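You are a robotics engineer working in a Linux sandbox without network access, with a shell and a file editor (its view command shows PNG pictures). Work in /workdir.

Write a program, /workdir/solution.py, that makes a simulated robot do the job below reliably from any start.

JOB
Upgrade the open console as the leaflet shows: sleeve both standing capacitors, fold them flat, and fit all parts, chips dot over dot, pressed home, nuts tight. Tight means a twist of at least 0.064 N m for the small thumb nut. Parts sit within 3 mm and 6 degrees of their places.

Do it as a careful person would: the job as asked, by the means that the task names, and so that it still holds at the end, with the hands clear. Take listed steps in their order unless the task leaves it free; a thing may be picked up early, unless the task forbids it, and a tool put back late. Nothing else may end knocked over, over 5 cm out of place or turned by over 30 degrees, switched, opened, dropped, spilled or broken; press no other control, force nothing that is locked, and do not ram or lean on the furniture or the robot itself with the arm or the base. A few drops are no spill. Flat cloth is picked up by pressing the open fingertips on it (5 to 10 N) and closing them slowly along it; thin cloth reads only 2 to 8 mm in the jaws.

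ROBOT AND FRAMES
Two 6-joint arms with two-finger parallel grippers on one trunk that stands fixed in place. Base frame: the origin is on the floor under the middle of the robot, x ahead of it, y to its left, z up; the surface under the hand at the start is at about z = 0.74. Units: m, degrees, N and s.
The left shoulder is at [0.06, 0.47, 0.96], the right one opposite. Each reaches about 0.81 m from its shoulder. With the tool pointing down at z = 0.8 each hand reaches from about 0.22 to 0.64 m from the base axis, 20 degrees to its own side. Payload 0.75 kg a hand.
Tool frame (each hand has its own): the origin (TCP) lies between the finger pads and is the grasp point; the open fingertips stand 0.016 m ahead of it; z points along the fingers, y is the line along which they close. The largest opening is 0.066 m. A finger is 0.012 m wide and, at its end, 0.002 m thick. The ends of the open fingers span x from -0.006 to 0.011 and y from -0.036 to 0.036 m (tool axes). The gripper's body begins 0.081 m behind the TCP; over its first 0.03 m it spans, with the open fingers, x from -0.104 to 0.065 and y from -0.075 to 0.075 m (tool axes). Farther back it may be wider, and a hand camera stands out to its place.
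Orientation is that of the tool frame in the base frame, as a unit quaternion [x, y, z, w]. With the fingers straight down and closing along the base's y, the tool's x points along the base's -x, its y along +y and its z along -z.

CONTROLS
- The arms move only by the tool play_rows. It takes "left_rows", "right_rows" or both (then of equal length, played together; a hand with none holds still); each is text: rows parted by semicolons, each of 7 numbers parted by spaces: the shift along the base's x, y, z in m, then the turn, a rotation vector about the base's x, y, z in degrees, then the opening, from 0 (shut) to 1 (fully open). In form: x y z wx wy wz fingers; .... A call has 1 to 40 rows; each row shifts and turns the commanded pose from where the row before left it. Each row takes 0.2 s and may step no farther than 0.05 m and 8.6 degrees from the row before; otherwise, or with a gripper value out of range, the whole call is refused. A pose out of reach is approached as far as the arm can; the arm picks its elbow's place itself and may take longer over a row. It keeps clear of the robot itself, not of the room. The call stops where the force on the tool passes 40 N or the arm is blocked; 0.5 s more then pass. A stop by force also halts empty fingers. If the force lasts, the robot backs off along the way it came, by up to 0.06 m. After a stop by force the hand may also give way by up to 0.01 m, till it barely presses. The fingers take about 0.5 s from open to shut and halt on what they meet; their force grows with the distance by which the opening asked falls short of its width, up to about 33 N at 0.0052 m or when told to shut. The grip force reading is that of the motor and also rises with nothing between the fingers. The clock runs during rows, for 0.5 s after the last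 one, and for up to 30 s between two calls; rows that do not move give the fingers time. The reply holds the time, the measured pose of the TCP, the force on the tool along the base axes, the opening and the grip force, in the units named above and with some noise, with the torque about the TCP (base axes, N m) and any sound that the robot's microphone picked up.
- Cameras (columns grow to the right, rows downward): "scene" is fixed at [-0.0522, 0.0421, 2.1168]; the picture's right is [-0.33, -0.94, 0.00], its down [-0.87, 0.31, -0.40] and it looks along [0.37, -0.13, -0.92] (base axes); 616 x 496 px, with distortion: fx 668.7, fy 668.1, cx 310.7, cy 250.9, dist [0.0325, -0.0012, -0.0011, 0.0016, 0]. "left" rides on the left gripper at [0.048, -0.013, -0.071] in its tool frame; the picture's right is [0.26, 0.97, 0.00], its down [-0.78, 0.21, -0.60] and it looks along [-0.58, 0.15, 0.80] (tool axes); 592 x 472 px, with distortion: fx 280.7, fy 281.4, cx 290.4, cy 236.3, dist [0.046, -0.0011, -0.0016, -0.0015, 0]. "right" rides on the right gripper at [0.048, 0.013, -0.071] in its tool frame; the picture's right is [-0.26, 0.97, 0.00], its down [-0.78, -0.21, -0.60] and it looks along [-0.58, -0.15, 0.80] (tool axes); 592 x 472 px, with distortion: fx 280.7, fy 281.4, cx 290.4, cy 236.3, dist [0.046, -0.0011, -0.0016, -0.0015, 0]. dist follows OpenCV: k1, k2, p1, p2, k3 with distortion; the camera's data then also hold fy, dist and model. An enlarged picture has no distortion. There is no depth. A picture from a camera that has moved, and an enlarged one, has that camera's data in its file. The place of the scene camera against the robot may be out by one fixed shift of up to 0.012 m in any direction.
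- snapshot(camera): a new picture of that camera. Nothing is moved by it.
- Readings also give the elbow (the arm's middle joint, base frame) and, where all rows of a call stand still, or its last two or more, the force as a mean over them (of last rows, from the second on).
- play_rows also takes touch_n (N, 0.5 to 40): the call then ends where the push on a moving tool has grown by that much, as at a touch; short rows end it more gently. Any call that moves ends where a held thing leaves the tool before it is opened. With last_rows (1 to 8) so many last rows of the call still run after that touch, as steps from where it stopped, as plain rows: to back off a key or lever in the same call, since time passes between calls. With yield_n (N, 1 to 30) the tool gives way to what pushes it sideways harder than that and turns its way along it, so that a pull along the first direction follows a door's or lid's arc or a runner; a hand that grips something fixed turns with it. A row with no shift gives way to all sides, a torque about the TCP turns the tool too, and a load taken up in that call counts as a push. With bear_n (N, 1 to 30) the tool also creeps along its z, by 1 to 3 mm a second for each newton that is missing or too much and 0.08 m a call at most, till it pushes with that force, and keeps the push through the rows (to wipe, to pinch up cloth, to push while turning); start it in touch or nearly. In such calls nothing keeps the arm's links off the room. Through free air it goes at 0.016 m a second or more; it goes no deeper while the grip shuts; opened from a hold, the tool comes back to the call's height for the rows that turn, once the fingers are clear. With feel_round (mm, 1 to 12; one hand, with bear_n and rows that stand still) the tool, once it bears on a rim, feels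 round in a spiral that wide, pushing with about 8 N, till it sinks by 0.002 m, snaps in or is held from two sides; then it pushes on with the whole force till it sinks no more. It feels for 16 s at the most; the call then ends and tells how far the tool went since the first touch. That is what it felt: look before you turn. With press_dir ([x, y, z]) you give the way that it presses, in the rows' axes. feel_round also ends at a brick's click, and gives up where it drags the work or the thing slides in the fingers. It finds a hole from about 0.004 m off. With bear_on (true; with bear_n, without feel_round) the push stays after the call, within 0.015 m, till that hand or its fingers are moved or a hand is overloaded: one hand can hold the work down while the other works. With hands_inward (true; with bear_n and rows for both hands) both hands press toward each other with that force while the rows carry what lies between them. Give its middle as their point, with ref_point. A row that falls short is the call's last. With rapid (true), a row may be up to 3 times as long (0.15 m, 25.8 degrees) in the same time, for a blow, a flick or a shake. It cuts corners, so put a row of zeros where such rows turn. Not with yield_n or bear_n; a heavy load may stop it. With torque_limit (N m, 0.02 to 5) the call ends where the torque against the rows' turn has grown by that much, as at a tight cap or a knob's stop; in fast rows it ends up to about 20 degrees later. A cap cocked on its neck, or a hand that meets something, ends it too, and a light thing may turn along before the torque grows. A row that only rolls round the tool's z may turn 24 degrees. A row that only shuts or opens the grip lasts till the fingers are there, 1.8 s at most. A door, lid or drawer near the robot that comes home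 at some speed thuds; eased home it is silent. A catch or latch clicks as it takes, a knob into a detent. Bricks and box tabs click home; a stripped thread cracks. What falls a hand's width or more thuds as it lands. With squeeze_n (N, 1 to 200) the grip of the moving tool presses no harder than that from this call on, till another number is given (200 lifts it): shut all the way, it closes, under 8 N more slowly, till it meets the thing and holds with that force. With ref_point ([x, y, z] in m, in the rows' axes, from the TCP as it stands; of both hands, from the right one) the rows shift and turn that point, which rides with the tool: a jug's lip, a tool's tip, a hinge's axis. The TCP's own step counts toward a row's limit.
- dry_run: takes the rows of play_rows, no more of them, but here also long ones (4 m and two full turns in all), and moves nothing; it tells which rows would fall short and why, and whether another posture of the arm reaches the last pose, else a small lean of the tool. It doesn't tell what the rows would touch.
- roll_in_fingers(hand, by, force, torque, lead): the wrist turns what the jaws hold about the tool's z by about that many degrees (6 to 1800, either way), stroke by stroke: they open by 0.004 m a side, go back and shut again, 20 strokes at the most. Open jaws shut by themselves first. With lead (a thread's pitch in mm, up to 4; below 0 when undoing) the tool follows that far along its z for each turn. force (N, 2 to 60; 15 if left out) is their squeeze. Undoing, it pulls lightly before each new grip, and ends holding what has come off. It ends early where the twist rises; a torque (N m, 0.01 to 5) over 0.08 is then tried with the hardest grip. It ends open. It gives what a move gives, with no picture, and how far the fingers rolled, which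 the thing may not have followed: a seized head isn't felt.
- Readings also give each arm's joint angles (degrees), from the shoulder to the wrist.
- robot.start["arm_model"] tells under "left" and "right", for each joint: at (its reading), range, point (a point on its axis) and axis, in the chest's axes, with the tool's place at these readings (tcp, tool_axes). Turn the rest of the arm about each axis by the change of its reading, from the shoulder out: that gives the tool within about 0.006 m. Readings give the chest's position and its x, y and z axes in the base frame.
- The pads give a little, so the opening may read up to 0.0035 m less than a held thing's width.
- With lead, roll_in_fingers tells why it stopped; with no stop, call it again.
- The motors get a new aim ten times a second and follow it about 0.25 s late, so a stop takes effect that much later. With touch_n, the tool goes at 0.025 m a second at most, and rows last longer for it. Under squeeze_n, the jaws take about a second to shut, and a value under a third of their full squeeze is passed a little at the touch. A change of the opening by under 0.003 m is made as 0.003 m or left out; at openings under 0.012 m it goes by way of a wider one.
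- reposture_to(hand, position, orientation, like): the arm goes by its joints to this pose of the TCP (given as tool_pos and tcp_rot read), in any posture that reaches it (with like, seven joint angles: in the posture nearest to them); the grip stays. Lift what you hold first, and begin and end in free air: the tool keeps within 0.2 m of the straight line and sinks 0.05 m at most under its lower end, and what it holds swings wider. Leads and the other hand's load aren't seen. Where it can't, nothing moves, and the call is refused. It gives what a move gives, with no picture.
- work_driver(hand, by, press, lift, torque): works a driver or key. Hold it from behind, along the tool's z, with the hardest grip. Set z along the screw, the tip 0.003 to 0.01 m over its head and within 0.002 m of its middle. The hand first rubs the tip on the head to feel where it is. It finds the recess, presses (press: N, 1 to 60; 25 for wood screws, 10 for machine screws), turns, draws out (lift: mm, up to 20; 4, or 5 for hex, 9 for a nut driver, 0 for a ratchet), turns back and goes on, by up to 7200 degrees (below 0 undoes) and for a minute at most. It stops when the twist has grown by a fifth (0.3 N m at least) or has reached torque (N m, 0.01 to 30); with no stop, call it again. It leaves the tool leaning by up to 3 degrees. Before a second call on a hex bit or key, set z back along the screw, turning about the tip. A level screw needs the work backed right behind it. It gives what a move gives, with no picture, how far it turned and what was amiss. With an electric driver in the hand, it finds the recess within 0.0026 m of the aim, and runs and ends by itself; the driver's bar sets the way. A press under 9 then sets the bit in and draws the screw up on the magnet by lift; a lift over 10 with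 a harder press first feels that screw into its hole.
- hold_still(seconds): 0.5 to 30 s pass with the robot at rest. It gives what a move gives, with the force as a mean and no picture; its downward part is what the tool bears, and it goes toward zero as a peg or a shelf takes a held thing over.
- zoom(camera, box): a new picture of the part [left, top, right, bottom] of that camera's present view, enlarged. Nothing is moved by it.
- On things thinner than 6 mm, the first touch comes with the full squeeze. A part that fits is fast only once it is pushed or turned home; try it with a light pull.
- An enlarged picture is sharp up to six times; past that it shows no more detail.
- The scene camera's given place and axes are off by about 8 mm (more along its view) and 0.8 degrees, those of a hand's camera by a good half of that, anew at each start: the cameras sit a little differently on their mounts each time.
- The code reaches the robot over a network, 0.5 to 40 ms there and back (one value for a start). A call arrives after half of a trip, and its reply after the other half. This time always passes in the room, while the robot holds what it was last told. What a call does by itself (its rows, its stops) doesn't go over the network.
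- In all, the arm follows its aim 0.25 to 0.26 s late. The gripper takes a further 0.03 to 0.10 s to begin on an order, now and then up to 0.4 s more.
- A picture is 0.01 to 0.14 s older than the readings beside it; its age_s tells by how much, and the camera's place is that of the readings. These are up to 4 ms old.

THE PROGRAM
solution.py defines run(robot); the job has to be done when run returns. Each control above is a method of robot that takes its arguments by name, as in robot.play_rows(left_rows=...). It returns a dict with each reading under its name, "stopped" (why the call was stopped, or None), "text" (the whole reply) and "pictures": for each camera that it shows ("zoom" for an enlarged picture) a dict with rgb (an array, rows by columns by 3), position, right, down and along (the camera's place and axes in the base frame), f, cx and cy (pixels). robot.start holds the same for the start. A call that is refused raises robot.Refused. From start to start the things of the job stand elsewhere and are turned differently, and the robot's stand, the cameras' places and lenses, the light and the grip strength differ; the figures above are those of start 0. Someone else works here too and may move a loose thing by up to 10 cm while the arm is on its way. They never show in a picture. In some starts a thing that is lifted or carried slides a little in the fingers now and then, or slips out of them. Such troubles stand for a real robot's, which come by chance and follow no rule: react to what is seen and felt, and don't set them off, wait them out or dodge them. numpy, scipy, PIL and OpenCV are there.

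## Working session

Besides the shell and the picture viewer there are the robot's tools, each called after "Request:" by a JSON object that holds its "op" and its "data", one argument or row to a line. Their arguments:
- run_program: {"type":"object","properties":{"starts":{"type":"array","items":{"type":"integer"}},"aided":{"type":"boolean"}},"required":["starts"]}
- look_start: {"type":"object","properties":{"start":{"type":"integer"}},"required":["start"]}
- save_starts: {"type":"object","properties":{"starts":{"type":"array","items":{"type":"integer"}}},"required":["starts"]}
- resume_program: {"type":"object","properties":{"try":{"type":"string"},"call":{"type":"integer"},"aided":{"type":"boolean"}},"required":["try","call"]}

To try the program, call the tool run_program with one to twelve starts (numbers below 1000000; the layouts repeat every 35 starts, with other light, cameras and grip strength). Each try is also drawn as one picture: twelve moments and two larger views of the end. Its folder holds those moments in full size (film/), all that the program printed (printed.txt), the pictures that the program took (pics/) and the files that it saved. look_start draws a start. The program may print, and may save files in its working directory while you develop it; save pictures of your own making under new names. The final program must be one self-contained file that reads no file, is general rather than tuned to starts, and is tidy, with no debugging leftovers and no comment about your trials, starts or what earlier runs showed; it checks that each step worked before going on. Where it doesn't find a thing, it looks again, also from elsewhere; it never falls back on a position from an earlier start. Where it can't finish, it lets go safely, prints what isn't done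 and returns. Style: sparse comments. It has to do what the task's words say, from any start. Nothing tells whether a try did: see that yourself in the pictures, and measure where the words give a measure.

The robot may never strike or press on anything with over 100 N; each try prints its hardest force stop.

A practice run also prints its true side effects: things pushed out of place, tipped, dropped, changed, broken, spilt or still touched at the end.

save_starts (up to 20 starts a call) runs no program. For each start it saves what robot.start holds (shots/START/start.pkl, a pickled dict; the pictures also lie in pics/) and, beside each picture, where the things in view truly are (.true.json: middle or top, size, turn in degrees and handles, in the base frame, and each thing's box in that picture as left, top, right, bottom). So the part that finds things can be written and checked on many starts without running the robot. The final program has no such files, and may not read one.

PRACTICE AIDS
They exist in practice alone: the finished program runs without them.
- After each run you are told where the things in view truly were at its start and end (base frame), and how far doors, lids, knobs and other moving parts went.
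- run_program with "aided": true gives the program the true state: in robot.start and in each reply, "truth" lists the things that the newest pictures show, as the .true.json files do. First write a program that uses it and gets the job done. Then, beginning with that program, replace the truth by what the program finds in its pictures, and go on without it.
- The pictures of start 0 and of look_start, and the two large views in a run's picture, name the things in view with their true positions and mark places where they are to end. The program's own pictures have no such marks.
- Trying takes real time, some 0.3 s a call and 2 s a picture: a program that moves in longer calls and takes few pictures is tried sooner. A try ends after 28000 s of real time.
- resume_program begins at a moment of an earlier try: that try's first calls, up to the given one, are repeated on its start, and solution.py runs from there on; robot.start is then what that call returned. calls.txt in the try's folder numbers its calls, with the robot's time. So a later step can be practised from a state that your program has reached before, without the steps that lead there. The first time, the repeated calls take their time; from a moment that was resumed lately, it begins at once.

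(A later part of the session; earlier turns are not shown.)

```bash
cd /workdir; cat src/a_base.py src/d_arm.py
```

```text
import functools
import itertools
import re

import cv2
import numpy as np
from scipy.optimize import linear_sum_assignment, linprog
from scipy.spatial.transform import Rotation
import spy  #dev

cv2.setNumThreads(1)

# Lengths are in millimetres and angles in radians; only the robot's controls use metres and degrees.
DEG = np.pi / 180
EX, EY, EZ = np.eye(3)


def rot(axis, angle=1.0):
    return cv2.Rodrigues(np.asarray(axis, float) * angle)[0]


def rotvec(R):
    return Rotation.from_matrix(R).as_rotvec()


def pose(R=None, p=(0, 0, 0)):
    M = np.eye(4)
    M[:3, 3] = p
    if R is not None:
        M[:3, :3] = R
    return M


def shift(*p):
    return pose(None, np.ravel(p))


def inv(M):
    return pose(M[:3, :3].T, -M[:3, :3].T @ M[:3, 3])


def apply(M, P):
    return np.asarray(P) @ M[:3, :3].T + M[:3, 3]


def twist(x):
    return pose(rot(x[3:]), x[:3])


def untwist(M):
    return np.r_[M[:3, 3], rotvec(M[:3, :3])]


def norm(v):
    return np.linalg.norm(v, axis=-1)


def unit(v):
    return v / (norm(v)[..., None] + 1e-12)


def angle(a, b):
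    return np.arccos(np.clip(np.sum(unit(a) * unit(b), -1), -1, 1))


def swing(a, b):
    """The shortest turn that takes direction a to direction b."""
    return rot(unit(np.cross(a, b)), angle(a, b))


def apart(A, B):
    d = untwist(inv(A) @ B)
    return norm(d[:3]), norm(d[3:])


def blend(A, B, s):
    turn = rot(rotvec(B[:3, :3] @ A[:3, :3].T), s)
    return pose(turn @ A[:3, :3], A[:3, 3] + s * (B[:3, 3] - A[:3, 3]))
from c_models import *


# ---------------------------------------------------------------- kinematics
# Joint vector: heading, shoulder, elbow, forearm roll, wrist pitch, hand roll.

def spin(axis, a):
    R = np.zeros(np.shape(a) + (3, 3))
    j, k = (axis + 1) % 3, (axis + 2) % 3
    R[..., axis, axis] = 1
    R[..., j, j] = R[..., k, k] = np.cos(a)
    R[..., k, j], R[..., j, k] = np.sin(a), -np.sin(a)
    return R


class Chain:
    """The arm as its motors read it."""

    def __init__(self, start, side):
        model = start['arm_model'][side]
        at = np.array(model['point']) * 1000
        self.shoulder = at[1] + np.array(start['chest position']) * 1000
        self.upper, self.fore = norm(at[3] - at[1]), norm(at[5] - at[3])
        self.hand = norm(np.array(model['tcp']) * 1000 - at[5])
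        self.sign = np.sign(model['axis'][0][2])
        outward = rot(EZ, self.sign * model['at'][0] * DEG) @ EX
        self.lean = np.arctan2((at[3] - at[1]) @ outward, (at[3] - at[1])[2]) - model['at'][1] * DEG

    def frames(self, q):
        """Tool pose, and each joint's axis and a point on it."""
        heading = spin(2, q[0])
        elbow = self.shoulder + heading @ spin(1, q[1] + self.lean)[:, 2] * self.upper
        fore = heading @ spin(1, q[1] + q[2])
        wrist = elbow + fore[:, 2] * self.fore
        rolled = fore @ spin(2, q[3])
        R = rolled @ spin(1, q[4]) @ spin(2, q[5])
        axes = np.array([EZ, heading[:, 1], heading[:, 1], fore[:, 2], rolled[:, 1], R[:, 2]])
        points = np.array([self.shoulder, self.shoulder, elbow, wrist, wrist, wrist])
        return pose(R, wrist + R[:, 2] * self.hand), axes, points

    def tool(self, q):
        return self.frames(q)[0]

    def jacobian(self, q):
        M, axes, points = self.frames(q)
        return np.r_[np.cross(axes, M[:3, 3] - points).T, axes.T]

    def joints(self, M):
        """Joint angles for one tool pose or many; NaN where it is too far."""
        w = M[..., :3, 3] - self.hand * M[..., :3, 2] - self.shoulder
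        r, d = norm(w[..., :2]), norm(w)
        c = (self.upper ** 2 + d * d - self.fore ** 2) / (2 * self.upper * d)
        a = np.arctan2(r, w[..., 2]) - np.arccos(np.where(np.abs(c) < 1, c, np.nan))
        b = np.arctan2(r - self.upper * np.sin(a), w[..., 2] - self.upper * np.cos(a))
        heading = np.arctan2(w[..., 1], w[..., 0])
        W = np.swapaxes(spin(2, heading) @ spin(1, b), -1, -2) @ M[..., :3, :3]
        return np.stack([heading, a - self.lean, b - a + self.lean, np.arctan2(W[..., 1, 2], W[..., 0, 2]),
                         np.arccos(np.clip(W[..., 2, 2], -1, 1)), np.arctan2(W[..., 2, 1], -W[..., 2, 0])], -1)

    def lead(self, q, slack):
        """The command that holds the joints at q, each at a share (-1 to 1) of its friction."""
        M, axes, points = self.frames(q)
        upper, fore, hand = np.diff([*points[1:4], M[:3, 3]], axis=0) @ [np.cos(q[0]), np.sin(q[0]), 0] / 300
        wrist = 0.28 * axes[3:5] @ np.cross(EZ, M[:3, 2])
        sag = np.array([0, -upper - 0.68 * fore - 0.36 * hand, -0.4 * fore - 0.1 * hand, *wrist, 0]) * DEG
        return q + sag + slack * (FRICTION + np.abs(sag) * [0, 0.46, 0.1, 0, 0, 0])

    def read(self, reply, side):
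        """Joint angles that agree best with all the readings of a reply."""
        angles = np.array(reply[side + '_joint angles'])[[0, 1, 3, 4, 5, 6]] * DEG
        q = angles * [self.sign, 1, 1, self.sign, 1, self.sign]
        M, axes, points = self.frames(q)
        R = Rotation.from_quat(reply[side + '_tcp_rot']).as_matrix()
        elbow = np.cross(axes, points[2] - points).T * (np.arange(6) < 2)
        J = np.r_[self.jacobian(q), elbow, np.eye(6)]
        miss = np.r_[np.array(reply[side + '_tool_pos']) * 1000 - M[:3, 3], rotvec(R @ M[:3, :3].T),
                     np.array(reply[side + '_elbow']) * 1000 - points[2], np.zeros(6)]
        w = 1 / np.repeat([0.08, 0.06 * DEG, 0.1, 0.05 * DEG], [3, 3, 3, 6])
        return q + np.linalg.lstsq(J * w[:, None], miss * w, rcond=None)[0]


LOWEST = np.array([-100, -60, 34, -115, 14, -165]) * DEG
HIGHEST = np.array([100, 66, 150, 115, 118, 165]) * DEG
FRICTION = np.array([0.1, 0.47, 0.27, 0.06, 0.1, 0.09]) * DEG
GIVE = np.array([0.4, 0.21, 0.18, 0.9, 0.9, 2.0]) * DEG / 1000
JAWS = 66.0


class Trouble(Exception):
    """A step that did not go as planned."""


class Arm:
    """One arm: moves it in spite of friction, and learns from pictures where it truly is."""

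    def __init__(self, robot, side):
        self.robot, self.side = robot, side
        self.chain = Chain(robot.start, side)
        self.offsets, self.base, self.sightings, self.heard = np.zeros(6), np.eye(4), [], []
        self.note(robot.start)
        self.mount = inv(self.chain.tool(self.q)) @ camera_pose(robot.start['pictures'][side])
        self.opening, self.load = JAWS, None
        self.lose_aim()

    def note(self, reply):
        self.reply, self.q = reply, self.chain.read(reply, self.side)
        self.gap = reply[self.side + '_finger_gap'] * 1000
        self.force, self.torque = np.array(reply[self.side + '_force']), np.array(reply[self.side + '_ft_torque'])
        self.heard += re.findall(r'^heard: (.*)', reply['text'], re.M)

    def lose_aim(self):
        self.goal, self.trim, self.slack = self.q.copy(), np.zeros(6), np.zeros(6)
        self.aim, self.adrift = self.command(), True

    def tool_at(self, q):
        return self.base @ self.chain.tool(q + self.offsets)

    @property
    def tool(self):
        return self.tool_at(self.q)

    @property
    def tips(self):
        return apply(self.tool, TIP_MIDDLE)

    def solve(self, M):
        return self.chain.joints(inv(self.base) @ M) - self.offsets

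    def reaches(self, q, spare=0.0):
        return np.all((q > LOWEST + spare) & (q < HIGHEST - spare), -1)

    def repose(self, q):
        """Goes to a pose in free air in a way that makes the commanded pose known."""
        M = self.chain.tool(self.chain.lead(q, 0))
        like = np.insert(q * [self.chain.sign, 1, 1, self.chain.sign, 1, self.chain.sign], 2, 0) / DEG
        try:
            self.note(self.robot.reposture_to(hand=self.side, position=list(M[:3, 3] / 1000), like=list(like),
                                              orientation=list(Rotation.from_matrix(M[:3, :3]).as_quat())))
        except self.robot.Refused:
            return
        self.lose_aim()
        if not self.reply['stopped']:
            self.aim, self.adrift = M, False

    def send(self, aims, pace=1.0, rest=0, **options):
        """Plays rows through the commanded poses; pace is the share of the longest allowed row."""
        rows = []
        for M in aims:
            move, turn = M[:3, 3] - self.aim[:3, 3], rotvec(M[:3, :3] @ self.aim[:3, :3].T) / DEG
            n = int(max(norm(move) / 49, norm(turn) / 8.5) / pace) + 1
            rows += [np.r_[move / 1000, turn] / n] * n
            self.aim = M
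        rows += [np.zeros(6)] * rest
        for first in range(0, len(rows), 40):
            text = ';'.join(' '.join(f'{v:.6f}' for v in (*row, min(self.opening / JAWS, 1))) for row in rows[first:first + 40])
            self.note(self.robot.play_rows(**{self.side + '_rows': text}, **options))
            if self.reply['stopped'] or 'out of reach' in self.reply['text']:
                self.lose_aim()
                raise Trouble(self.reply['stopped'] or 'out of reach')

    def through(self, qs, pace=1.0, rest=1, learn=1.0):
        """Moves through joint poses, leading each joint by its friction; learn is the weight on a miss in height."""
        aims, far = [], np.max(np.abs(qs[-1] - self.goal)) > 6 * DEG
        self.trim *= np.clip(1.2 - np.max(np.abs(qs[-1] - self.goal)) / (20 * DEG), 0, 1)
        for q in qs:
            way = np.clip((q - self.goal) / (0.12 * DEG), -1, 1)
            self.slack = self.slack + np.abs(way) * (np.sign(way) - self.slack)
            self.goal = q
            aims.append(self.command())
        self.send(aims, pace, rest)
        if learn is not None:
            self.correct(0.8 if far else 0.55, learn)

    def tip_jacobian(self):
        J = self.chain.jacobian(self.q)
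        J[:3] += np.cross(J[3:].T, TIP * self.chain.tool(self.q)[:3, 2]).T
        return J

    def correct(self, gain, height=1.0, rest=1.0):
        """Trims the command against what the fingertips miss of their goal, mostly with the wrist."""
        J = self.tip_jacobian()
        miss = np.clip(J @ (self.goal - self.q), -5, 5) * [rest, rest, height, rest, rest, rest]
        ready = (np.array([0.12, 0.3, 0.1, 0.5, 0.5, 0.5]) * DEG) ** 2
        tolerance = np.diag(np.array([0.25, 0.25, 1.2, 0.4 * DEG, 0.4 * DEG, 0.3 * DEG]) ** 2)
        self.trim = np.clip(self.trim + gain * ready * (J.T @ np.linalg.solve(J * ready @ J.T + tolerance, miss)),
                            -2 * DEG, 2 * DEG)

    def command(self, extra=0.0):
        return self.chain.tool(self.chain.lead(self.goal, self.slack) + self.trim + extra)

    def sway(self, radius):
        """Circles the fingertips twice, by the joints that have little friction."""
        turns = np.linspace(0, 4 * np.pi, 21)[1:]
        offsets = np.array([np.cos(turns), np.sin(turns)]) * radius * np.sin(turns / 4)
        J, ready = self.tip_jacobian()[:2], np.array([0.15, 0, 0, 1, 1, 0])
        self.send([self.command(step) for step in ready * (np.linalg.solve(J * ready @ J.T, offsets).T @ J)], rest=1)

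    def relax(self):
        """Takes off any push without moving."""
        self.goal, self.slack = self.q.copy(), np.zeros(6)
        self.send([self.command()], rest=1)

    def line(self, M, step=12.0, **how):
        """Moves the tool along a straight line."""
        here = self.tool_at(self.goal)
        far, turn = apart(here, M)
        n = int(max(far / step, turn / (6 * DEG))) + 1
        qs = self.solve(np.array([blend(here, M, (k + 1) / n) for k in range(n)]))
        if not np.all(self.reaches(qs, -3.5 * DEG)):
            raise Trouble('out of reach')
        self.through(qs, **how)

    def rise(self, height):
        goal = shift(0, 0, height) @ self.tool
        if self.reaches(self.solve(goal), -3 * DEG):
            self.line(goal, learn=None)
        else:
            self.through([self.q + np.array([0, -1, 0, 0, 1, 0]) * height / 480], learn=None)

    def roll(self, q, to, pace=2.7, rest=1, **options):
        """Holds the arm at q and rolls the hand, which shakes the friction off the other joints."""
        turn = to - self.goal[5]
        n = int(abs(turn) / (8.5 * pace * DEG)) + 1
        self.goal, self.slack = np.r_[q[:5], self.goal[5]], np.zeros(6)
        aims = [self.command() @ pose(rot(EZ, turn * k / n)) for k in range(n + 1)]
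        self.goal[5] = to
        self.send(aims, pace + 0.01, rest, **options)

    def grip(self, opening, squeeze=None):
        self.opening = float(np.clip(opening, 0, JAWS))
        self.send([], rest=2, **({'squeeze_n': squeeze} if squeeze else {}))

    def push(self, forces, rest=2):
        """Pushes with the fingertips at their goal, by each of the forces in turn."""
        M, axes, points = self.chain.frames(self.goal)
        levers = np.cross(axes, apply(M, TIP_MIDDLE) - points) @ self.base[:3, :3].T
        torques = np.reshape(forces, (-1, 3)) @ levers.T
        self.slack = np.where(np.abs(torques[-1]) > 300, np.sign(torques[-1]), self.slack)
        self.send([self.command(GIVE * torque) for torque in torques], 0.25, rest)

    def look(self, box=(0, 0, 592, 472), settle=True):
        if settle:
            self.note(self.robot.hold_still(seconds=0.5))
        picture = self.robot.zoom(camera=self.side, box=[int(round(v)) for v in box])['pictures']['zoom']
        view = View(picture, self.tool @ self.mount)
        block_fingers(view, self.mount, self.gap)
        spy.keep(view, self)  #dev
        return view

    def look_at(self, point, size, settle=True):
        """An enlarged picture that is about size wide at the point."""
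        lens = self.robot.start['pictures'][self.side]
        height, width = lens['rgb'].shape[:2]
        c = apply(inv(self.tool @ self.mount), point)
        u = c[:2] / max(c[2], 1) * lens['f'] + [lens['cx'], lens['cy']]
        share = np.clip(size * lens['f'] / max(c[2], 1) / height, 1 / 6, 1)
        extent = share * np.array([width, height])
        corner = np.clip(u - extent / 2, 0, [width, height] - extent)
        return self.look(np.r_[corner, corner + extent], settle)

    def find_mount(self):
        """Measures where the camera sits on the hand from the outline of the fingers."""
        shots = []
        for opening in (22, JAWS):
            self.grip(opening)
            view = self.look(settle=False)
            view.blocked[:] = 0
            view.camera = self.mount
            shots.append((FingerOutline(self.gap), view))
        steps = np.stack(np.meshgrid(*[np.arange(-24, 24.1, 1.5)] * 3), -1).reshape(-1, 3)
        score = -0.001 * norm(steps)
        for outline, view in shots:
            matcher = Matcher(view, 5)
            P, along, out, tone = (v[::3] for v in outline.edges(None)[:4])
            n = project_edges(view, inv(self.mount), P, along, out)[2]
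            for point, way in zip(P, n):
                score += matcher.support(view.project(point + steps), way, -1) / len(P)
        best = None
        for k in np.argsort(-score)[[0, 5, 20]]:
            M = shift(steps[k])
            for reach in (12, 6):
                prior, scores = stiffness(6, 0.5), []
                for outline, view in shots:
                    fit = fit_edges(outline, view, M, reach, prior, M if scores else shift(steps[k]))
                    M, prior = fit.pose, prior + fit.info
                    scores.append(fit.score)
            if best is None or sum(scores) > best[0]:
                best = sum(scores), M
        spy.log('mount', best[0], (inv(best[1]) @ self.mount)[:3, 3])  #dev
        if best[0] > 1.2:
            self.mount = inv(best[1]) @ self.mount
        return best[0] > 1.2

    def learn(self, tool, info):
        """Takes in a true tool pose, with its information in the tool's axes, for the present readings."""
        self.sightings.append((self.q, tool, info))
        prior = np.r_[np.array([1.2, 0.7, 0.9, 3, 2, 3]) * DEG, 60, 60, 1.5, np.array([0.15, 0.15, 10]) * DEG] ** -2
        about = shift(450, 0, 750)
        x = np.r_[self.offsets, untwist(inv(about) @ self.base @ about)]
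        for _ in range(4):
            A, b = np.diag(prior), -prior * x
            for q, true, weight in self.sightings:
                M = self.tool_at(q)
                back = np.kron(np.eye(2), M[:3, :3].T)
                moved = np.eye(6)
                moved[:3, 3:] = np.cross(np.eye(3), M[:3, 3] - about[:3, 3]).T
                turned = np.kron(np.eye(2), self.base[:3, :3]) @ self.chain.jacobian(q + self.offsets)
                J, miss = back @ np.c_[turned, moved], untwist(inv(M) @ true)
                weight = weight / (1 + (miss @ weight @ miss / 40 if len(self.sightings) > 3 else 0))
                A, b = A + J.T @ weight @ J, b + J.T @ weight @ miss
            x = x + np.linalg.solve(A, b)
            self.offsets, self.base = x[:6], about @ twist(x[6:]) @ inv(about)


def camera_pose(picture):
    u, _, v = np.linalg.svd(np.array([picture['right'], picture['down'], picture['along']]).T)
    return pose(u @ v, np.array(picture['position']) * 1000)


def carried(info, X):
    """The information on a pose M, restated for the pose M X."""
    A = np.kron(np.eye(2), X[:3, :3])
    A[:3, 3:] = np.cross(X[:3, 3], X[:3, :3].T).T
    return A.T @ info @ A
```

```bash
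cd /workdir; cat src/e_room.py src/f_bench.py
```

```text
from d_arm import *


# ---------------------------------------------------------------- room for the hand

def finger_points(levels, step):
    rings = []
    for z in levels:
        d = TIP - z
        lo, hi = (-2 - 0.364 * d, 0.09 * d, z), (8.8 + 0.2 * d + 0.5 * max(d - 50, 0), min(2 + 0.44 * d, 32), z)
        P = lattice(lo, hi, step)
        rings.append(P[np.any((P <= lo)[:, :2] | (P >= hi)[:, :2], 1)])
    return np.concatenate(rings)


FINGER_END = finger_points((16, 13, 9, 5, 0, -5, -10, -16), 3.2)
FINGER_ROOT = finger_points((-24, -34, -44, -56, -70), 11)
HAND_BODY = np.concatenate([lattice((-38, -75, -111), (38, 75, -79), 16), lattice((-106, -24, -140), (-45, 24, -93), 16),
                            lattice((38, -28, -95), (62, 28, -66), 16), lattice((-42, -42, -240), (42, 42, -130), 45)])


class Terrain:
    """Heights over the table, on a grid of one millimetre."""

    ORIGIN, SIZE = np.array([100, -760]), (850, 1460)

    def __init__(self, level):
        self.fine = np.full(self.SIZE, level, np.float32) if np.isscalar(level) else level.copy()
        self._wide = None

    def raise_to(self, points, height):
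        hull = cv2.convexHull(np.round((points[:, :2] - self.ORIGIN)[:, ::-1]).astype(np.int32))
        (x0, y0), (x1, y1) = np.maximum(hull.min((0, 1)), 0), np.maximum(hull.max((0, 1)) + 1, 0)
        patch = self.fine[y0:y1, x0:x1]
        if patch.size:
            np.maximum(patch, cv2.fillConvexPoly(np.zeros_like(patch), hull - [x0, y0], float(height)), out=patch)
        self._wide = None

    def add(self, pieces, M):
        for p in pieces:
            if not p.flat:
                P = apply(M, p.points)
                self.raise_to(P, P[:, 2].max())

    def height(self, P, wide=False):
        if wide and self._wide is None:
            self._wide = cv2.dilate(self.fine, np.ones((17, 17), np.uint8))
        i = np.clip((P[..., 0] - self.ORIGIN[0] + 0.5).astype(int), 0, self.SIZE[0] - 1)
        j = np.clip((P[..., 1] - self.ORIGIN[1] + 0.5).astype(int), 0, self.SIZE[1] - 1)
        return (self._wide if wide else self.fine)[i, j]

    def over(self, tools, points, wide):
        """How high above the terrain the lowest of the points stands, for each tool pose."""
        lowest, points = np.zeros(len(tools)), np.c_[points, np.ones(len(points))].astype(np.float32)
        for k in range(0, len(tools), 200):
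            P = points @ np.swapaxes(tools[k:k + 200, :3], 1, 2).astype(np.float32)
            lowest[k:k + 200] = np.min(P[..., 2] - self.height(P, wide), 1)
        return lowest

    def body_room(self, tools, gap):
        return self.over(tools, np.concatenate([HAND_BODY] + both_fingers(FINGER_ROOT, gap)), True)

    def tip_room(self, tools, gap, wide=False):
        return self.over(tools, np.concatenate(both_fingers(FINGER_END[::3 if wide else 1], gap)), wide)

    def room(self, tools, gap, load=None):
        room = np.minimum(self.body_room(tools, gap), self.tip_room(tools, gap, True))
        return room if load is None else np.minimum(room, self.over(tools, load, True))


def poses(R, p):
    M = np.zeros((len(R), 4, 4))
    M[:, :3, :3], M[:, :3, 3], M[:, 3, 3] = R, p, 1
    return M


def hand_turns(leans, headings=12, rolls=18):
    """Orientations of a hand that points down, or leans by one of the given angles."""
    out = [rot([np.cos(a), np.sin(a), 0], lean * DEG) @ spin(2, np.arange(rolls) * 2 * np.pi / rolls) @ rot(EY, np.pi)
           for lean in leans for a in np.arange(headings if lean else 1) * 2 * np.pi / headings]
    return np.concatenate(out)


def effort(q, since):
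    return np.max(np.abs(q - since) * [1.5, 1.5, 1, 1, 1, 1], -1)


def travel(arm, q, terrain, load=None):
    """Moves by the joints to q, over everything in between."""
    up, home = np.array([0, -1, 0, 0, 1, 0]), np.array([0, -8, 100, 0, 85, 0]) * DEG

    def leg(a, b, step):
        return np.linspace(a, b, int(np.max(np.abs(b - a)) / (step * DEG)) + 2)[1:]

    def room(qs, land=terrain):
        return land.room(np.array([arm.tool_at(x) for x in qs]), max(arm.gap, arm.opening), load)

    def rows(a, b):
        tools = [arm.chain.tool(x) for x in [a, *leg(a, b, 3)]]
        steps = np.array([apart(A, B) for A, B in zip(tools, tools[1:])]) / [46, 8 * DEG]
        return np.linspace(a, b, int(steps.max() * len(steps)) + 2)[1:]

    if arm.adrift and room([arm.q])[0] > 22:
        arm.repose(arm.q)
    ends = room([arm.goal, q])
    short = effort(q, arm.goal) < 12 * DEG
    needs = min(ends[0] - 2, 10), min(ends.min() - 2, 12) if short else 24, min(ends[1] - 2, 10)
    lands = terrain, terrain if short else Terrain(np.maximum(terrain.fine, FLOOR + 16)), terrain
    best = np.inf, None
    for draw_in, lift in itertools.product((0, 0.3, 0.7), np.array([0, 2.5, 5, 8, 12, 17, 24]) * DEG):
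        a, b = (np.clip(x + lift * up, np.minimum(LOWEST, x), np.maximum(HIGHEST, x)) for x in (arm.goal, q))
        c, d = (x + draw_in * (home - x) * [0, 1, 1, 0, 1, 0] for x in (a, b))
        stops = arm.goal, a, c, d, b, q
        legs = [(x, y, k) for x, y, k in zip(stops, stops[1:], (0, 1, 1, 1, 2)) if np.any(x != y)]
        lack = sum(np.clip(needs[k] - room(leg(x, y, 2), lands[k]), 0, 40).sum() for x, y, k in legs)
        if lack < best[0]:
            best = lack, legs
        if lack == 0:
            break
    spy.log('tight travel', best[0], ends) if best[0] else None  #dev
    if best[0] > 400:
        raise Trouble('no free way for the arm')
    ways = [rows(x, y) for x, y, _ in best[1]]
    arm.through([x for way in ways for x in (*way, way[-1])] or [q])


def viewpoints(arm, point, distance, terrain, load=None, pixel=(0.0, -0.42)):
    """Joint poses that show the point clear of the fingers, and how far from straight down each looks."""
    R = hand_turns((0, 10, 20, 30, 42))
    ray = arm.mount[:3, :3] @ unit(np.r_[pixel, 1])
    tools = poses(R, point - R @ (arm.mount[:3, 3] + distance * ray))
    q = arm.solve(tools)
    good = np.flatnonzero(arm.reaches(q, 2 * DEG) & (np.abs(q[:, 3]) < 70 * DEG))
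    good = good[terrain.room(tools[good], JAWS, load) > 14] if len(good) else good
    return q[good], R[good] @ ray
from e_room import *


# ---------------------------------------------------------------- the bench

CONSOLE, TRAY = Shape(console_pieces(), 2.0), Shape(tray_pieces(), 4.0)
MAT_EDGE = Shape([MAT, *MAT_LINES, box(300, 720, (-5, 5), weight=0), box((150, 400), 600, (-5, 5), weight=0)], 4.0)
PARKED = {'left': (270, 375, 1010), 'right': (280, -450, 1010)}


def level(M, z):
    """The same place and heading, level and at the given height."""
    return pose(rot(EZ, np.arctan2(M[1, 0], M[0, 0])), (M[0, 3], M[1, 3], z))


def green_outline(view):
    """The middle and heading of the largest green patch, and whether it has the board's size."""
    rgb = view.soft(1.5)
    green = (rgb[..., 1] > 1.12 * rgb[..., 0] + 6) & (rgb[..., 1] > 1.08 * rgb[..., 2] + 3) & (view.blocked == 0)
    green = cv2.morphologyEx(green.astype(np.uint8), cv2.MORPH_CLOSE, np.ones((7, 7), np.uint8))
    patches = cv2.findContours(cv2.morphologyEx(green, cv2.MORPH_OPEN, np.ones((5, 5), np.uint8)),
                               cv2.RETR_EXTERNAL, cv2.CHAIN_APPROX_NONE)[0]
    grounds = [view.on_level(c[:, 0], FLOOR + PCB)[:, :2].astype(np.float32) for c in patches]
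    grounds = [g for g in grounds if norm(g.mean(0) - [470, -50]) < 300]
    if not grounds:
        return None
    middle, size, heading = cv2.minAreaRect(max(grounds, key=cv2.contourArea))
    return pose(rot(EZ, (heading + 90 * (size[0] < size[1])) * DEG), (*middle, FLOOR))


class Part:
    """A part and where it lies; once it is fitted, seat is its pose on the console."""

    def __init__(self, kind, M, worth=0.0, likeness=0.0):
        self.kind, self.pose, self.worth, self.likeness = kind, M, worth, likeness
        self.seat, self.dotted, self.studied = None, False, 0

    @property
    def middle(self):
        return apply(self.pose, self.kind.middle)

    @property
    def top(self):
        return apply(self.pose, self.kind.outer)[:, 2].max()


class Bench:
    """What is known of the bench, and how the arms are measured against it."""

    def __init__(self, robot):
        self.robot = robot
        self.arms = [Arm(robot, side) for side in ('right', 'left')]
        self.console = self.tray = self.mat = None
        self.fitted, self.loose, self.clutter, self.folded, self.surveyed = [], [], [], [False, False], False
        self.random = np.random.default_rng(0)
        self._board = None, None

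    def set_console(self, M, near=None):
        """Takes the console as level; a point on it that is given stays where M has it."""
        self.console = level(M, FLOOR)
        if near is not None:
            self.console = shift(apply(M, near) - apply(self.console, near)) @ self.console
        for part in self.fitted:
            part.pose = self.console @ part.seat

    def capacitor(self, k):
        """The pose on the console of a capacitor's pivot, with z along the capacitor."""
        return pose(rot(EX, np.pi / 2 * self.folded[k]), (*CAPACITORS[k], CAP_PIVOT))

    def board(self):
        """The console with all that is fitted, as one shape."""
        state = [p.seat.tobytes() for p in self.fitted] + self.folded
        if state != self._board[0]:
            pieces = CONSOLE.pieces + [CAPACITOR.placed(self.capacitor(k), 0.3) for k in (0, 1)]
            for part in self.fitted:
                pieces += [p.placed(part.seat, 0.3) for p in part.kind.shape.pieces if p.weight >= 0.5]
            self._board = state, Shape(pieces, 2.0)
        return self._board[1]

    def terrain(self, without=(), bare=False):
        land = Terrain(TABLE)
        x, y = (455, -50) if self.mat is None else self.mat[:2, 3]
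        unsure = 50 * (self.mat is None)
        for lo, hi in (((0, -190), (175, 190)), ((0, -800), (950, y - 535)), ((x - 75 - unsure, y + 555 - unsure), (950, 800))):
            land.raise_to(corners((*lo, 0), (*hi, 0)), 2000)
        for rise in range(0, 330, 10):
            land.raise_to(corners((x + 162 - unsure + 0.25 * rise, y - 350, 0), (950, y + 240, 0)), TABLE + rise + 10)
        land.raise_to(corners((x + 175, y + 370, 0), (950, 800, 0)), TABLE + 50)
        if not self.surveyed:
            land.raise_to(corners((190, -800, 0), (950, 800, 0)), FLOOR + 35)
            land.raise_to(corners((x - 150, y - 210, 0), (950, y + 190, 0)), FLOOR + 62)
            return land
        land.add([box(300, 720, (-5, 0))] + TRAY.pieces, self.tray)
        land.add([box(262, 172, (0, PCB + 2.6))] + CONSOLE.pieces, self.console)
        for k in (0, 1):
            land.add([CAPACITOR, LEAD], self.console @ self.capacitor(k))
        for part in self.fitted + ([] if bare else self.loose + self.clutter):
            if part not in without:
                land.add(part.kind.hull, part.pose)
        return land

    def parking(self, arm):
        return arm.solve(pose(rot(EY, np.pi), PARKED[arm.side]))

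    def park(self, arm):
        travel(arm, self.parking(arm), self.terrain())

    def find_console(self, arm):
        """Finds the console with no knowledge of where it stands."""
        aim = np.array([470, -50, FLOOR + PCB])
        for attempt in range(6):
            q, rays = viewpoints(arm, aim, 380, self.terrain())
            cost = angle(rays, -EZ) + 0.3 * np.abs(q[:, 5] - q[:, 0]) + self.random.uniform(0, 0.2 * attempt, len(q))
            travel(arm, q[np.argmin(cost)], self.terrain())
            view = arm.look()
            M = green_outline(view)
            if M is not None:
                fits = [fit_edges(CONSOLE, view, M @ pose(rot(EZ, turn)), reach, stiffness(30, 8))
                        for turn in (0, np.pi) for reach in (12, 24)]
                fit = max(fits, key=lambda f: f.score)
                spy.log('find', [f.score for f in fits], fit.seen); spy.show(view, 'find', (CONSOLE, fit.pose))  #dev
                if fit.score > 0.45:
                    return view, fit
                aim = apply(M, [0, 0, PCB])
        raise Trouble('the console was not found')

    def take_sighting(self, arm, view, fit):
        tool = inv(fit.pose) @ view.camera @ inv(arm.mount)
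        doubt = 0.3 * np.linalg.inv(carried(fit.info, tool)) + np.linalg.inv(stiffness(0.35, 0.12))
        arm.learn(self.console @ tool, np.linalg.inv(doubt))

    def calibrate(self, arm):
        """Learns the arm's errors from pictures of the console, taken in unlike postures."""
        view, fit = self.find_console(arm)
        first = self.console is None
        if first:
            self.console = level(fit.pose, FLOOR)
        self.take_sighting(arm, view, fit)
        for attempt in range(14):
            misses = attempt + 1 - len(arm.sightings)
            point = self.console[:3, 3] + [-20, 50 if arm.side == 'left' else -50, PCB]
            q, rays = viewpoints(arm, point, (230, 190, 160)[min(attempt, 2)], self.terrain())
            seen = np.array([s[0] for s in arm.sightings])
            novelty = np.min(norm((q[:, None] - seen) * [3, 1.5, 1, 1, 2, 0.5]), 1)
            cost = 0.25 * effort(q, arm.goal) - novelty + 3 * np.maximum(angle(rays, -EZ) - 40 * DEG, 0)
            travel(arm, q[np.argmin(cost + self.random.uniform(0, 0.2 + 0.3 * misses, len(q)))], self.terrain())
            view = arm.look((60, 0, 532, 376))
            wide = len(arm.sightings) < 4
            fit = track(CONSOLE, view, self.console, 45 if wide else 15, stiffness(20, 6), (-4, 0, 4) if wide else (0,))
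            fit = fit_edges(CONSOLE, view, fit.pose, 8, stiffness(20, 6))
            spy.log('cal', fit.score, fit.seen, untwist(inv(self.console) @ fit.pose) / [1, 1, 1, DEG, DEG, DEG])  #dev
            if fit.score > 0.47 and fit.seen > 300:
                self.take_sighting(arm, view, fit)
            if len(arm.sightings) >= 7:
                break
        if len(arm.sightings) < 4:
            raise Trouble('the console could not be measured')
        spy.log('calibrated', arm.side, arm.offsets / DEG, untwist(arm.base), untwist(self.console))  #dev

    def square_up(self):
        """Shifts and turns all that is known so that the measured shoulders lie where the robot has them."""
        true = np.array([arm.chain.shoulder for arm in self.arms])
        seen = np.array([apply(arm.base, arm.chain.shoulder) for arm in self.arms])
        back = shift(true.mean(0) * [1, 1, 0]) @ pose(swing((seen[1] - seen[0]) * [1, 1, 0], true[1] - true[0]))
        back = back @ shift(-seen.mean(0) * [1, 1, 0])
        self.console = back @ self.console
        for arm in self.arms:
            arm.base, arm.sightings = back @ arm.base, [(q, back @ tool, info) for q, tool, info in arm.sightings]
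        spy.log('square', norm(seen[1] - seen[0]), untwist(self.console))  #dev

    def prepare(self):
        for arm in self.arms:
            arm.repose(self.parking(arm))
        for arm in self.arms:
            for turn in (0, 25, -25, 50):
                if turn:
                    travel(arm, self.parking(arm) + [0, 0, 0, 0, 0, turn * DEG], self.terrain())
                if arm.find_mount():
                    break
        for arm in self.arms:
            self.calibrate(arm)
            self.park(arm)
        self.square_up()
```

```bash
cd /workdir; cat src/c_hand.py src/c_models.py
```

```text
from b_shape import *


# ---------------------------------------------------------------- the fingers as their own camera sees them
# Points of the finger on the tool's +y side, with y counted from half the opening.

TIP = 16.0
BLADE = np.array([[8.3, 0, 16], [-1.5, 0, 15.8], [8.3, 1.8, 16], [-1.5, 1.8, 15.8], [18.3, 23.8, -34], [18.3, 5, -34],
                  [-30.1, 7.9, -63], [-30.1, 30, -63]])
KNUCKLE = np.array([[18, 4.5, -34], [18, 24, -34], [23.5, 5.5, -40], [23.5, 30, -40], [28.5, 6.5, -48],
                    [28.5, 36, -48], [30.5, 7, -56], [30.5, 40, -56], [28.5, 8, -71], [28.5, 40, -71],
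                    [-30.1, 7.9, -63], [-30.1, 40, -63]])


def both_fingers(points, gap):
    return [(points + [0, gap / 2, 0]) * [1, side, 1] for side in (-1, 1)]


class FingerOutline:
    def __init__(self, gap):
        lines = ((BLADE[1], np.array([-16.7, 4.16, -26]), -EX, 50), (BLADE[0], BLADE[1], EZ, 10),
                 (BLADE[2], BLADE[4], unit(EX + EY + EZ), 50))
        rows = np.concatenate([np.c_[a + np.linspace(0.05, 0.9, n)[:, None] * (b - a),
                                     np.tile(np.r_[unit(b - a), out], (n, 1))] for a, b, out, n in lines])
        rows[:, 1] += gap / 2
        self.rows = np.r_[rows, rows * np.tile([1, -1, 1], 3)]

    def edges(self, eye, keep=None):
        rows = self.rows if keep is None else self.rows[keep(self.rows[:, :3])]
        ones = np.ones(len(rows))
        return rows[:, :3], rows[:, 3:6], rows[:, 6:], -ones, ones, 30 * ones, np.arange(len(rows))


def block_fingers(view, mount, gap):
    for points in both_fingers(BLADE, gap) + both_fingers(KNUCKLE, gap):
        c = apply(inv(mount), points)
        c[:, 2] = np.maximum(c[:, 2], 4)
        cv2.fillConvexPoly(view.blocked, cv2.convexHull(view.pixel(c).astype(np.int32)), 1)
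    view.blocked = cv2.dilate(view.blocked, np.ones((3, 3), np.uint8), iterations=int(2 + view.f / 350))
from c_hand import *


# ---------------------------------------------------------------- the console
# Console frame: origin under its middle, x along it towards the A/V socket, y towards the cartridge slot.

PCB, SOCKET_TOP = 20.0, 24.4
CAPACITORS, CAP_PIVOT, CAP_TOP = ((-84, 2), (-52, 2)), 28.0, 52.0
STUDS, STUD_TOP = ((-20, -4), (70, -4)), 38.8
CAPACITOR = rod(0, 0, 6, (39.5 - CAP_PIVOT, CAP_TOP - CAP_PIVOT), weight=0.5)
LEAD = rod(0, 0, 2, (0, 60 - CAP_PIVOT))


def socket(x, y, pins, length, foot, top):
    rings = [rod(x + (i - (pins - 1) / 2) * 2.54, y + s * 7.62, 1.9, top, 1, 'gold', weight=0.6)
             for i in range(pins) for s in (-1, 1)]
    return [box(span(x, length), span(y, 20), (foot, top - 0.1), -1, 'black', corner=0.5),
            box(span(x, length - 8), span(y, 8), (top, top), 1, 'green'),
            rod(x - length / 2 + 2, y, 2.7, top, 1, 'white')] + rings


def outline(xs, ys, width=0.9):
    return ([box(span(x, width), ys, (PCB, PCB), 1, weight=0.5) for x in xs]
            + [box(xs, span(y, width), (PCB, PCB), 1, weight=0.5) for y in ys])


def console_pieces():
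    pieces = [box(261, 171.5, (2, 17.5), -1, corner=8, weight=0.3),
              box(249, 158.5, (PCB, PCB), 1, corner=4, weight=0.4)]
    for x, y, pins, length in ((-84, -56, 12, 33), (-30, -56, 12, 33), (28, -56, 14, 38), (25, -4, 20, 53)):
        pieces += socket(x, y, pins, length, PCB, SOCKET_TOP)
    pieces += [box(span(88, 52.7), span(-57.3, 14), (22.6, 24.3), -1, weight=0.5),
               box(span(104, 14), span(40, 48), (PCB, 27.1), 1, corner=0.5),
               box(span(104, 5.4), span(40, 36.4), (27.1, 27.1), -1),
               box(span(24, 55.6), span(56, 8.7), (PCB, 34.8), -1, corner=0.5),
               box(span(-102, 26.6), span(42, 50.6), (PCB, 41.7), 0, corner=1, weight=0.6),
               box(span(-102, 25.4), span(42, 49.5), (41.8, 41.8), -1, corner=1, weight=0.6),
               box(span(-52, 14.2), span(58, 8.2), (22.6, 22.6), 1),
               box(span(-52, 9.9), span(58, 4.2), (22.8, 32.7), -1),
               box(span(-52, 10), span(59.6, 1), (32.7, 38.5), 0, weight=0.3),
               rod(76, 64, 9.7, (PCB, 33.2), -1), rod(-110, -8, 6.5, (PCB, 41.2)),
               box(span(-111, 11), span(-28.7, 3.8), (PCB, 32.5), corner=2, weight=0.3)]
    pieces += [rod(x, y, 3.5, (PCB, STUD_TOP), weight=0.4) for x, y in STUDS]
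    pieces += [rod(x, y, 4.5, (22.3, 26.7), -1) for x, y in ((-76.1, 68.2), (-28.1, 70.2), (69.9, 36.2))]
    pieces += [box(span(24 + (i - 7.5) * 3, 1.55), span(56 + s * 1.8, 2), (34.9, 34.9), 1, weight=0.6)
               for i in range(16) for s in (-1, 1)]
    pieces += [box(span(x, 6), span(-72.1, 2.3), (21.8, 21.8), 1, corner=0.8) for x in (-106, -57, -2, 54)]
    pieces += [box(span(x, w), span(y, h), (21.9, 21.9), 1, weight=0.6) for x, y, w, h in (
        (-52.3, 25.9, 37, 5.8), (28.3, 29.9, 42.8, 5.8), (104.1, -11.3, 5.9, 23.6),
        (-84, -17.3, 5.8, 23.6), (-52, -17.3, 5.8, 23.6))]
    pieces += outline((-29.8, 80), (-25.25, 17)) + outline((-90.4, -77.6), (-35.3, 5))
    pieces += outline((-58.2, -45.6), (-35.3, 5))
    pieces += [box(span(x, w), 150, (PCB, PCB), 1, weight=0.5) for x, w in ((-122.6, 2.9), (123, 3.6))]
    pieces += [box(238, span(y, 2.9), (PCB, PCB), 1, weight=0.5) for y in (-77.6, 77.6)]
    return pieces


# ---------------------------------------------------------------- the tray
# Tray frame: origin on its floor, in the middle.

TABLE, FLOOR = 740.0, 745.0
PADS = ((-25, 280, 20, 36), (-25, 200, 20, 36), (-95, 300, 20, 40), (35, -205, 20, 56), (-35, -235, 20, 60),
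        (60, -305, 52, 18), (65, 295, 49, 25))
PEGS = ((-95, 230), (-95, 185))


TRAY_FLOOR, TRAY_LABEL = box(296, 716, (0, 0), 0, 'blue'), box(span(-137, 14), 67, (0, 0))
TABLE_TOP, MAT = box((-198, 215), 1040, (-5, -5), 0, 'beige'), box((-178.5, 218), 437, (-5, -5), -1, 'slate')
MAT_LINES = [box(span(-172.3, 1), 420, (-5, -5))] + [box((-168, 160), span(y, 1), (-5, -5)) for y in (-212.3, 212.3)]
LEAFLET = box((163, 300), (-280, 280), (-5, 10))


def tray_pieces():
    return ([box(span(s * 147.5, 4.6), 716, (-5, 6), -1, 'rim') for s in (-1, 1)]
            + [box(296, span(s * 357.5, 4.6), (-5, 6), -1, 'rim') for s in (-1, 1)]
            + [box(span(x, a), span(y, b), (0, 8), 1, 'pink', weight=2) for x, y, a, b in PADS]
            + [rod(x, y, 5.4, (0, 9), -1, 'rim') for x, y in PEGS])


# ---------------------------------------------------------------- the parts
# Each part's frame lies at the middle of its foot, with the console's axes once it is fitted.

PAD_POINTS = np.array([[x, 0, z] for x in np.arange(-0.8, 8, 1.4) for z in np.arange(15.5, 9, -1.0)])
TIP_MIDDLE = np.array([3.4, 0, TIP])
DEPTHS = np.array([-2.4, -1.6, -0.8, 0, 0.8, 1.6, 2.4, 3.2, 4.2, 5.5, 7.5, 10])


class Grip:
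    """Two opposite sides by which a part can be held: the axis across them and the box that they bound."""

    def __init__(self, axis, sides, cost=0.0, fits=True, slide=(0,), tip=TIP_MIDDLE):
        self.axis, self.lo, self.hi, self.cost, self.fits = axis, sides.lo, sides.hi, cost, fits
        self.slide, self.tip, self.width = slide, np.array(tip), (sides.hi - sides.lo)[axis]

    def holds(self):
        """For each way of coming in, tool poses in the part's frame and how poorly each holds."""
        across, middle, size = np.eye(3)[self.axis], (self.lo + self.hi) / 2, self.hi - self.lo
        others = [i for i in range(3) if i != self.axis]
        longer = np.eye(3)[max(others, key=lambda i: size[i])]
        for flip in (1, -1):
            for a in np.arange(48) * 7.5 * DEG:
                ahead = rot(across, a) @ np.eye(3)[others[1]]
                R = np.c_[np.cross(flip * across, ahead), flip * across, ahead]
                to_edge = np.min(size / 2 / (np.abs(ahead) + 1e-9))
                tips = np.array([middle + s * longer + (d - to_edge) * ahead for s in self.slide for d in DEPTHS])
                pads = (PAD_POINTS - self.tip) @ R.T + tips[:, None] - middle
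                area = 1.4 * np.clip(np.min((size / 2 - np.abs(pads))[..., others], -1) + 0.5, 0, 1).sum(1)
                poor = np.where(area > 4, 5 / (area + 1e-3), np.inf) + 0.02 * np.abs(np.repeat(self.slide, len(DEPTHS)))
                yield [pose(R, t - R @ self.tip) for t in tips], poor - 0.005 * np.tile(DEPTHS, len(self.slide))


class Kind:
    """What a part looks like, how it can be held, how it rests, and how else it may be propped up."""

    def __init__(self, name, pieces, hull, grips, rests, turns=1, two_ended=False, squeeze=15, props=()):
        self.name, self.shape, self.hull, self.grips, self.squeeze = name, Shape(pieces, 1.0), hull, grips, squeeze
        self.round, self.sketch = turns > 2, Shape([p for p in pieces if p.paint or p.weight > 0.55 or p.weight == 0.25], 1.0 if turns > 2 else 1.5)
        self.outer = np.concatenate([p.points for p in hull])
        self.middle = (self.outer.min(0) + self.outer.max(0)) / 2
        self.radius = norm(self.outer - self.middle).max()
        self.skin = np.concatenate([p.skin() for p in hull])
        self.lies = [pose(R, -R @ self.middle * [1, 1, 0] - EZ * np.min(self.outer @ R[2])) for R in (*rests, *props)]
        self.rests = self.lies[:len(rests)]
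        ends = [np.eye(4)] + [pose(rot(EY, np.pi), 2 * self.middle * EZ)] * two_ended
        self.likes = np.array([E @ pose(rot(EZ, 2 * np.pi * k / turns)) for E in ends for k in range(turns)])
        self._holds = None

    def holds(self):
        """Tool poses by way and place, their costs, and each way's grip."""
        if self._holds is None:
            count = len(DEPTHS) * max(len(g.slide) for g in self.grips)
            G, cost, grips = zip(*[(np.resize(G, (count, 4, 4)), np.resize(poor, count) + g.cost, g)
                                   for g in self.grips for G, poor in g.holds()])
            self._holds = np.array(G), np.array(cost), grips
        return self._holds


UPRIGHT, UPSIDE_DOWN = np.eye(3), rot(EX, np.pi)
ON_SIDES, ON_ENDS = ([rot(axis, s * np.pi / 2) for s in (1, -1)] for axis in (EX, EY))


def chip(name, pins, paint):
    length = pins * 2.54 + 1.6
    places = [((i - (pins - 1) / 2) * 2.54, s) for i in range(pins) for s in (-1, 1)]
    pieces = [box(length, 14, (4.6, 8), 0 if paint == 'orange' else -1, 'black'),
              box(length - 1, 13, (8.01, 8.01), 0, paint, weight=0),
              box(span(2, 21), 9, (8.02, 8.02), 0, 'print' if paint == 'black' else paint, weight=0),
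              rod(3.5 - length / 2, 0, 4.5, 8.1, 1, 'dot', weight=1.5)]
    pieces += [box(length - 2, span(s * 7.4, 0.8), (6.3, 6.3), 0, 'print', weight=0) for s in (-1, 1)]
    pieces += [box(span(x, 1.45), span(s * 7.4, 0.7), (4.5, 6.3), weight=0.25) for x, s in places]
    pieces += [box(span(x, 0.5), span(s * 7.62, 0.25), (0, 4.5), weight=0.08) for x, s in places]
    grips = [Grip(1, box(length, 15.6, (2.5, 8)), slide=(0, -length / 4, length / 4)),
             Grip(0, box(length, 14, (4.6, 8)), 0.1), Grip(2, box(length, 14, (0, 8)), 2, False)]
    return Kind(name, pieces, [box(length, 15.6, (0, 8))], grips, [UPRIGHT, *ON_SIDES, UPSIDE_DOWN])


def card():
    board = box(108, 40, (10.4, 12), 0, 'purple', corner=3)
    pieces = [board, rod(-45, 0, 4.65, 12.05), rod(45, 0, 4.65, 12.05),
              box(span(-28, 11.7), span(15.45, 6.9), (12, 15.3), 1, 'yellow')]
    pieces += [box(span(x, 7.85), span(13.85, 7.2), (12, 13.3), -1, weight=0.5) for x in (-8.05, 5.95, 19.85)]
    pieces += socket(0, 0, 20, 53, 12, 16.4) + [box(52, 18, (4.4, 10.4), -1, weight=0.2)]
    hull = [board, box(53, 20, (0, 16.4)), box(span(-28, 11.7), span(15.45, 6.9), (12, 15.3))]
    grips = [Grip(1, box(100, 40, (7, 12)), slide=(0, -14, 14)), Grip(1, box(53, 20, (12, 16.4)), 1.0)]
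    return Kind('upgrade card', pieces, hull, grips, [UPRIGHT, UPSIDE_DOWN])


def jack():
    body, tongue = box(15.8, 54, (5, 27), -1, 'black', corner=0.5), box(4.5, 36, (0, 5), -1, 'black', weight=0.5)
    pieces, barrels = [body, tongue], []
    for y, paint in ((-17.15, 'yellow'), (0, 'white'), (17.15, 'red')):
        barrels.append(rod(y, 17, 8.15, (9.8, 17.8), 0, 'any', axis=0, weight=0.6))
        pieces += [rod(0, y, 8.9, 27.1, 1, paint), rod(y, 17, 12, (8, 9.8), 1, paint, axis=0, weight=0.6)]
    return Kind('jack block', pieces + barrels, [body, tongue] + barrels, [Grip(1, body)],
                [rot(EY, 39 * DEG), rot(EY, -np.pi / 2), UPSIDE_DOWN], props=[UPRIGHT, rot(EY, 105 * DEG)])


def heat_sink():
    pieces = [box(25.2, 9, (0, 25), -1, 'black'), box(10.65, 5, (25.1, 25.1), -1, weight=0.6)]
    pieces += [box(span((i - 2.5) * 5, 1.05), span(y, 3.5), (0, 25), -1, 'black', weight=0.5 if i % 5 == 0 else 0.15)
               for i in range(6) for y in (-6.25, 6.25)]
    body = box(26, 16, (0, 25))
    return Kind('heat sink', pieces, [body], [Grip(0, body), Grip(1, body, 0.2), Grip(2, body, 1, False)],
                [UPRIGHT, ON_SIDES[0], ON_ENDS[0], UPSIDE_DOWN], 2)


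def lid():
    body = box(29.3, 53, (0.2, 10), 0, 'grey')
    pieces = [body] + [rod(0, y, 4.2, 10.05, -1, 'hole') for y in (-14, 14)]
    return Kind('modulator lid', pieces, [box(30.5, 54.5, (0, 10))], [Grip(0, body, slide=(0, -10, 10)), Grip(1, body, 0.2)],
                [UPRIGHT, ON_SIDES[0], ON_ENDS[0], UPSIDE_DOWN], 2)


def guide():
    body = box(72, 22, (0, 26), 0, 'grey', corner=2)
    pieces = [body, box(66.9, 16.9, (26.05, 26.05), -1, 'any', corner=1), box(57.5, 10.5, (-0.05, -0.05), -1, 'any', facing=-1)]
    return Kind('cartridge guide', pieces, [body], [Grip(1, body, slide=(0, -16, 16)), Grip(2, body, 1, False)],
                [UPRIGHT, ON_SIDES[0], UPSIDE_DOWN], 2)


def tube(name, diameter, bore, length, tone, paint, collar=0.0, slide=(0,), tip=TIP_MIDDLE, **more):
    body = rod(0, 0, diameter, (collar, length), tone, paint)
    solids = [body] + [rod(0, 0, 9.4, (0, collar), tone, paint)] * (collar > 0)
    holes = [rod(0, 0, bore, length + 0.05, -1, 'hole'), rod(0, 0, bore, -0.05, -1, 'hole', facing=-1)]
    grips = [Grip(1, box(4, diameter, (collar, length)), slide=slide, tip=tip),
             Grip(2, box(0.8 * diameter, 0.8 * diameter, (0, length)), 1, False, (0, -2.5, 2.5, -5, 5))]
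    rests = [UPRIGHT] * (length < 2 * diameter) + [ON_ENDS[0]] + [UPSIDE_DOWN] * (collar > 0)
    return Kind(name, solids + holes, solids, grips, rests, 24, collar == 0, **more)


MEMORY, BOOT, GRAPHICS = chip('memory chip', 12, 'black'), chip('boot chip', 14, 'orange'), chip('graphics chip', 20, 'black')
CARD, JACK, SINK, LID, GUIDE = card(), jack(), heat_sink(), lid(), guide()
SLEEVE = tube('sleeve', 8.5, 6.9, 26, 0, 'black', slide=(0, -6, 6), squeeze=5)
SPACER = tube('spacer', 11, 4.6, 11.4, 0, 'white')
NUT = tube('thumb nut', 13, 4.3, 13, 0, 'gold', 3.8, tip=(0, 0, TIP))
CHIPS = (BOOT, MEMORY, GRAPHICS)
KINDS = (SLEEVE, BOOT, MEMORY, SPACER, CARD, NUT, GRAPHICS, LID, SINK, JACK, GUIDE)

STEPS = ([(SLEEVE, (*at, CAP_PIVOT + 2)) for at in CAPACITORS]
         + [(BOOT, (28, -56, 21)), (MEMORY, (-30, -56, 21)), (MEMORY, (-84, -56, 21))]
         + [(SPACER, (*at, 20.6)) for at in STUDS] + [(CARD, (25, -4, 21.3))] + [(NUT, (*at, 33.4)) for at in STUDS]
         + [(GRAPHICS, (25, -4, 34.3)), (LID, (-102, 42, 33.5)), (SINK, (-52, 58, 22.6)),
            (JACK, (104, 40, 20.9)), (GUIDE, (24, 56, PCB))])
```

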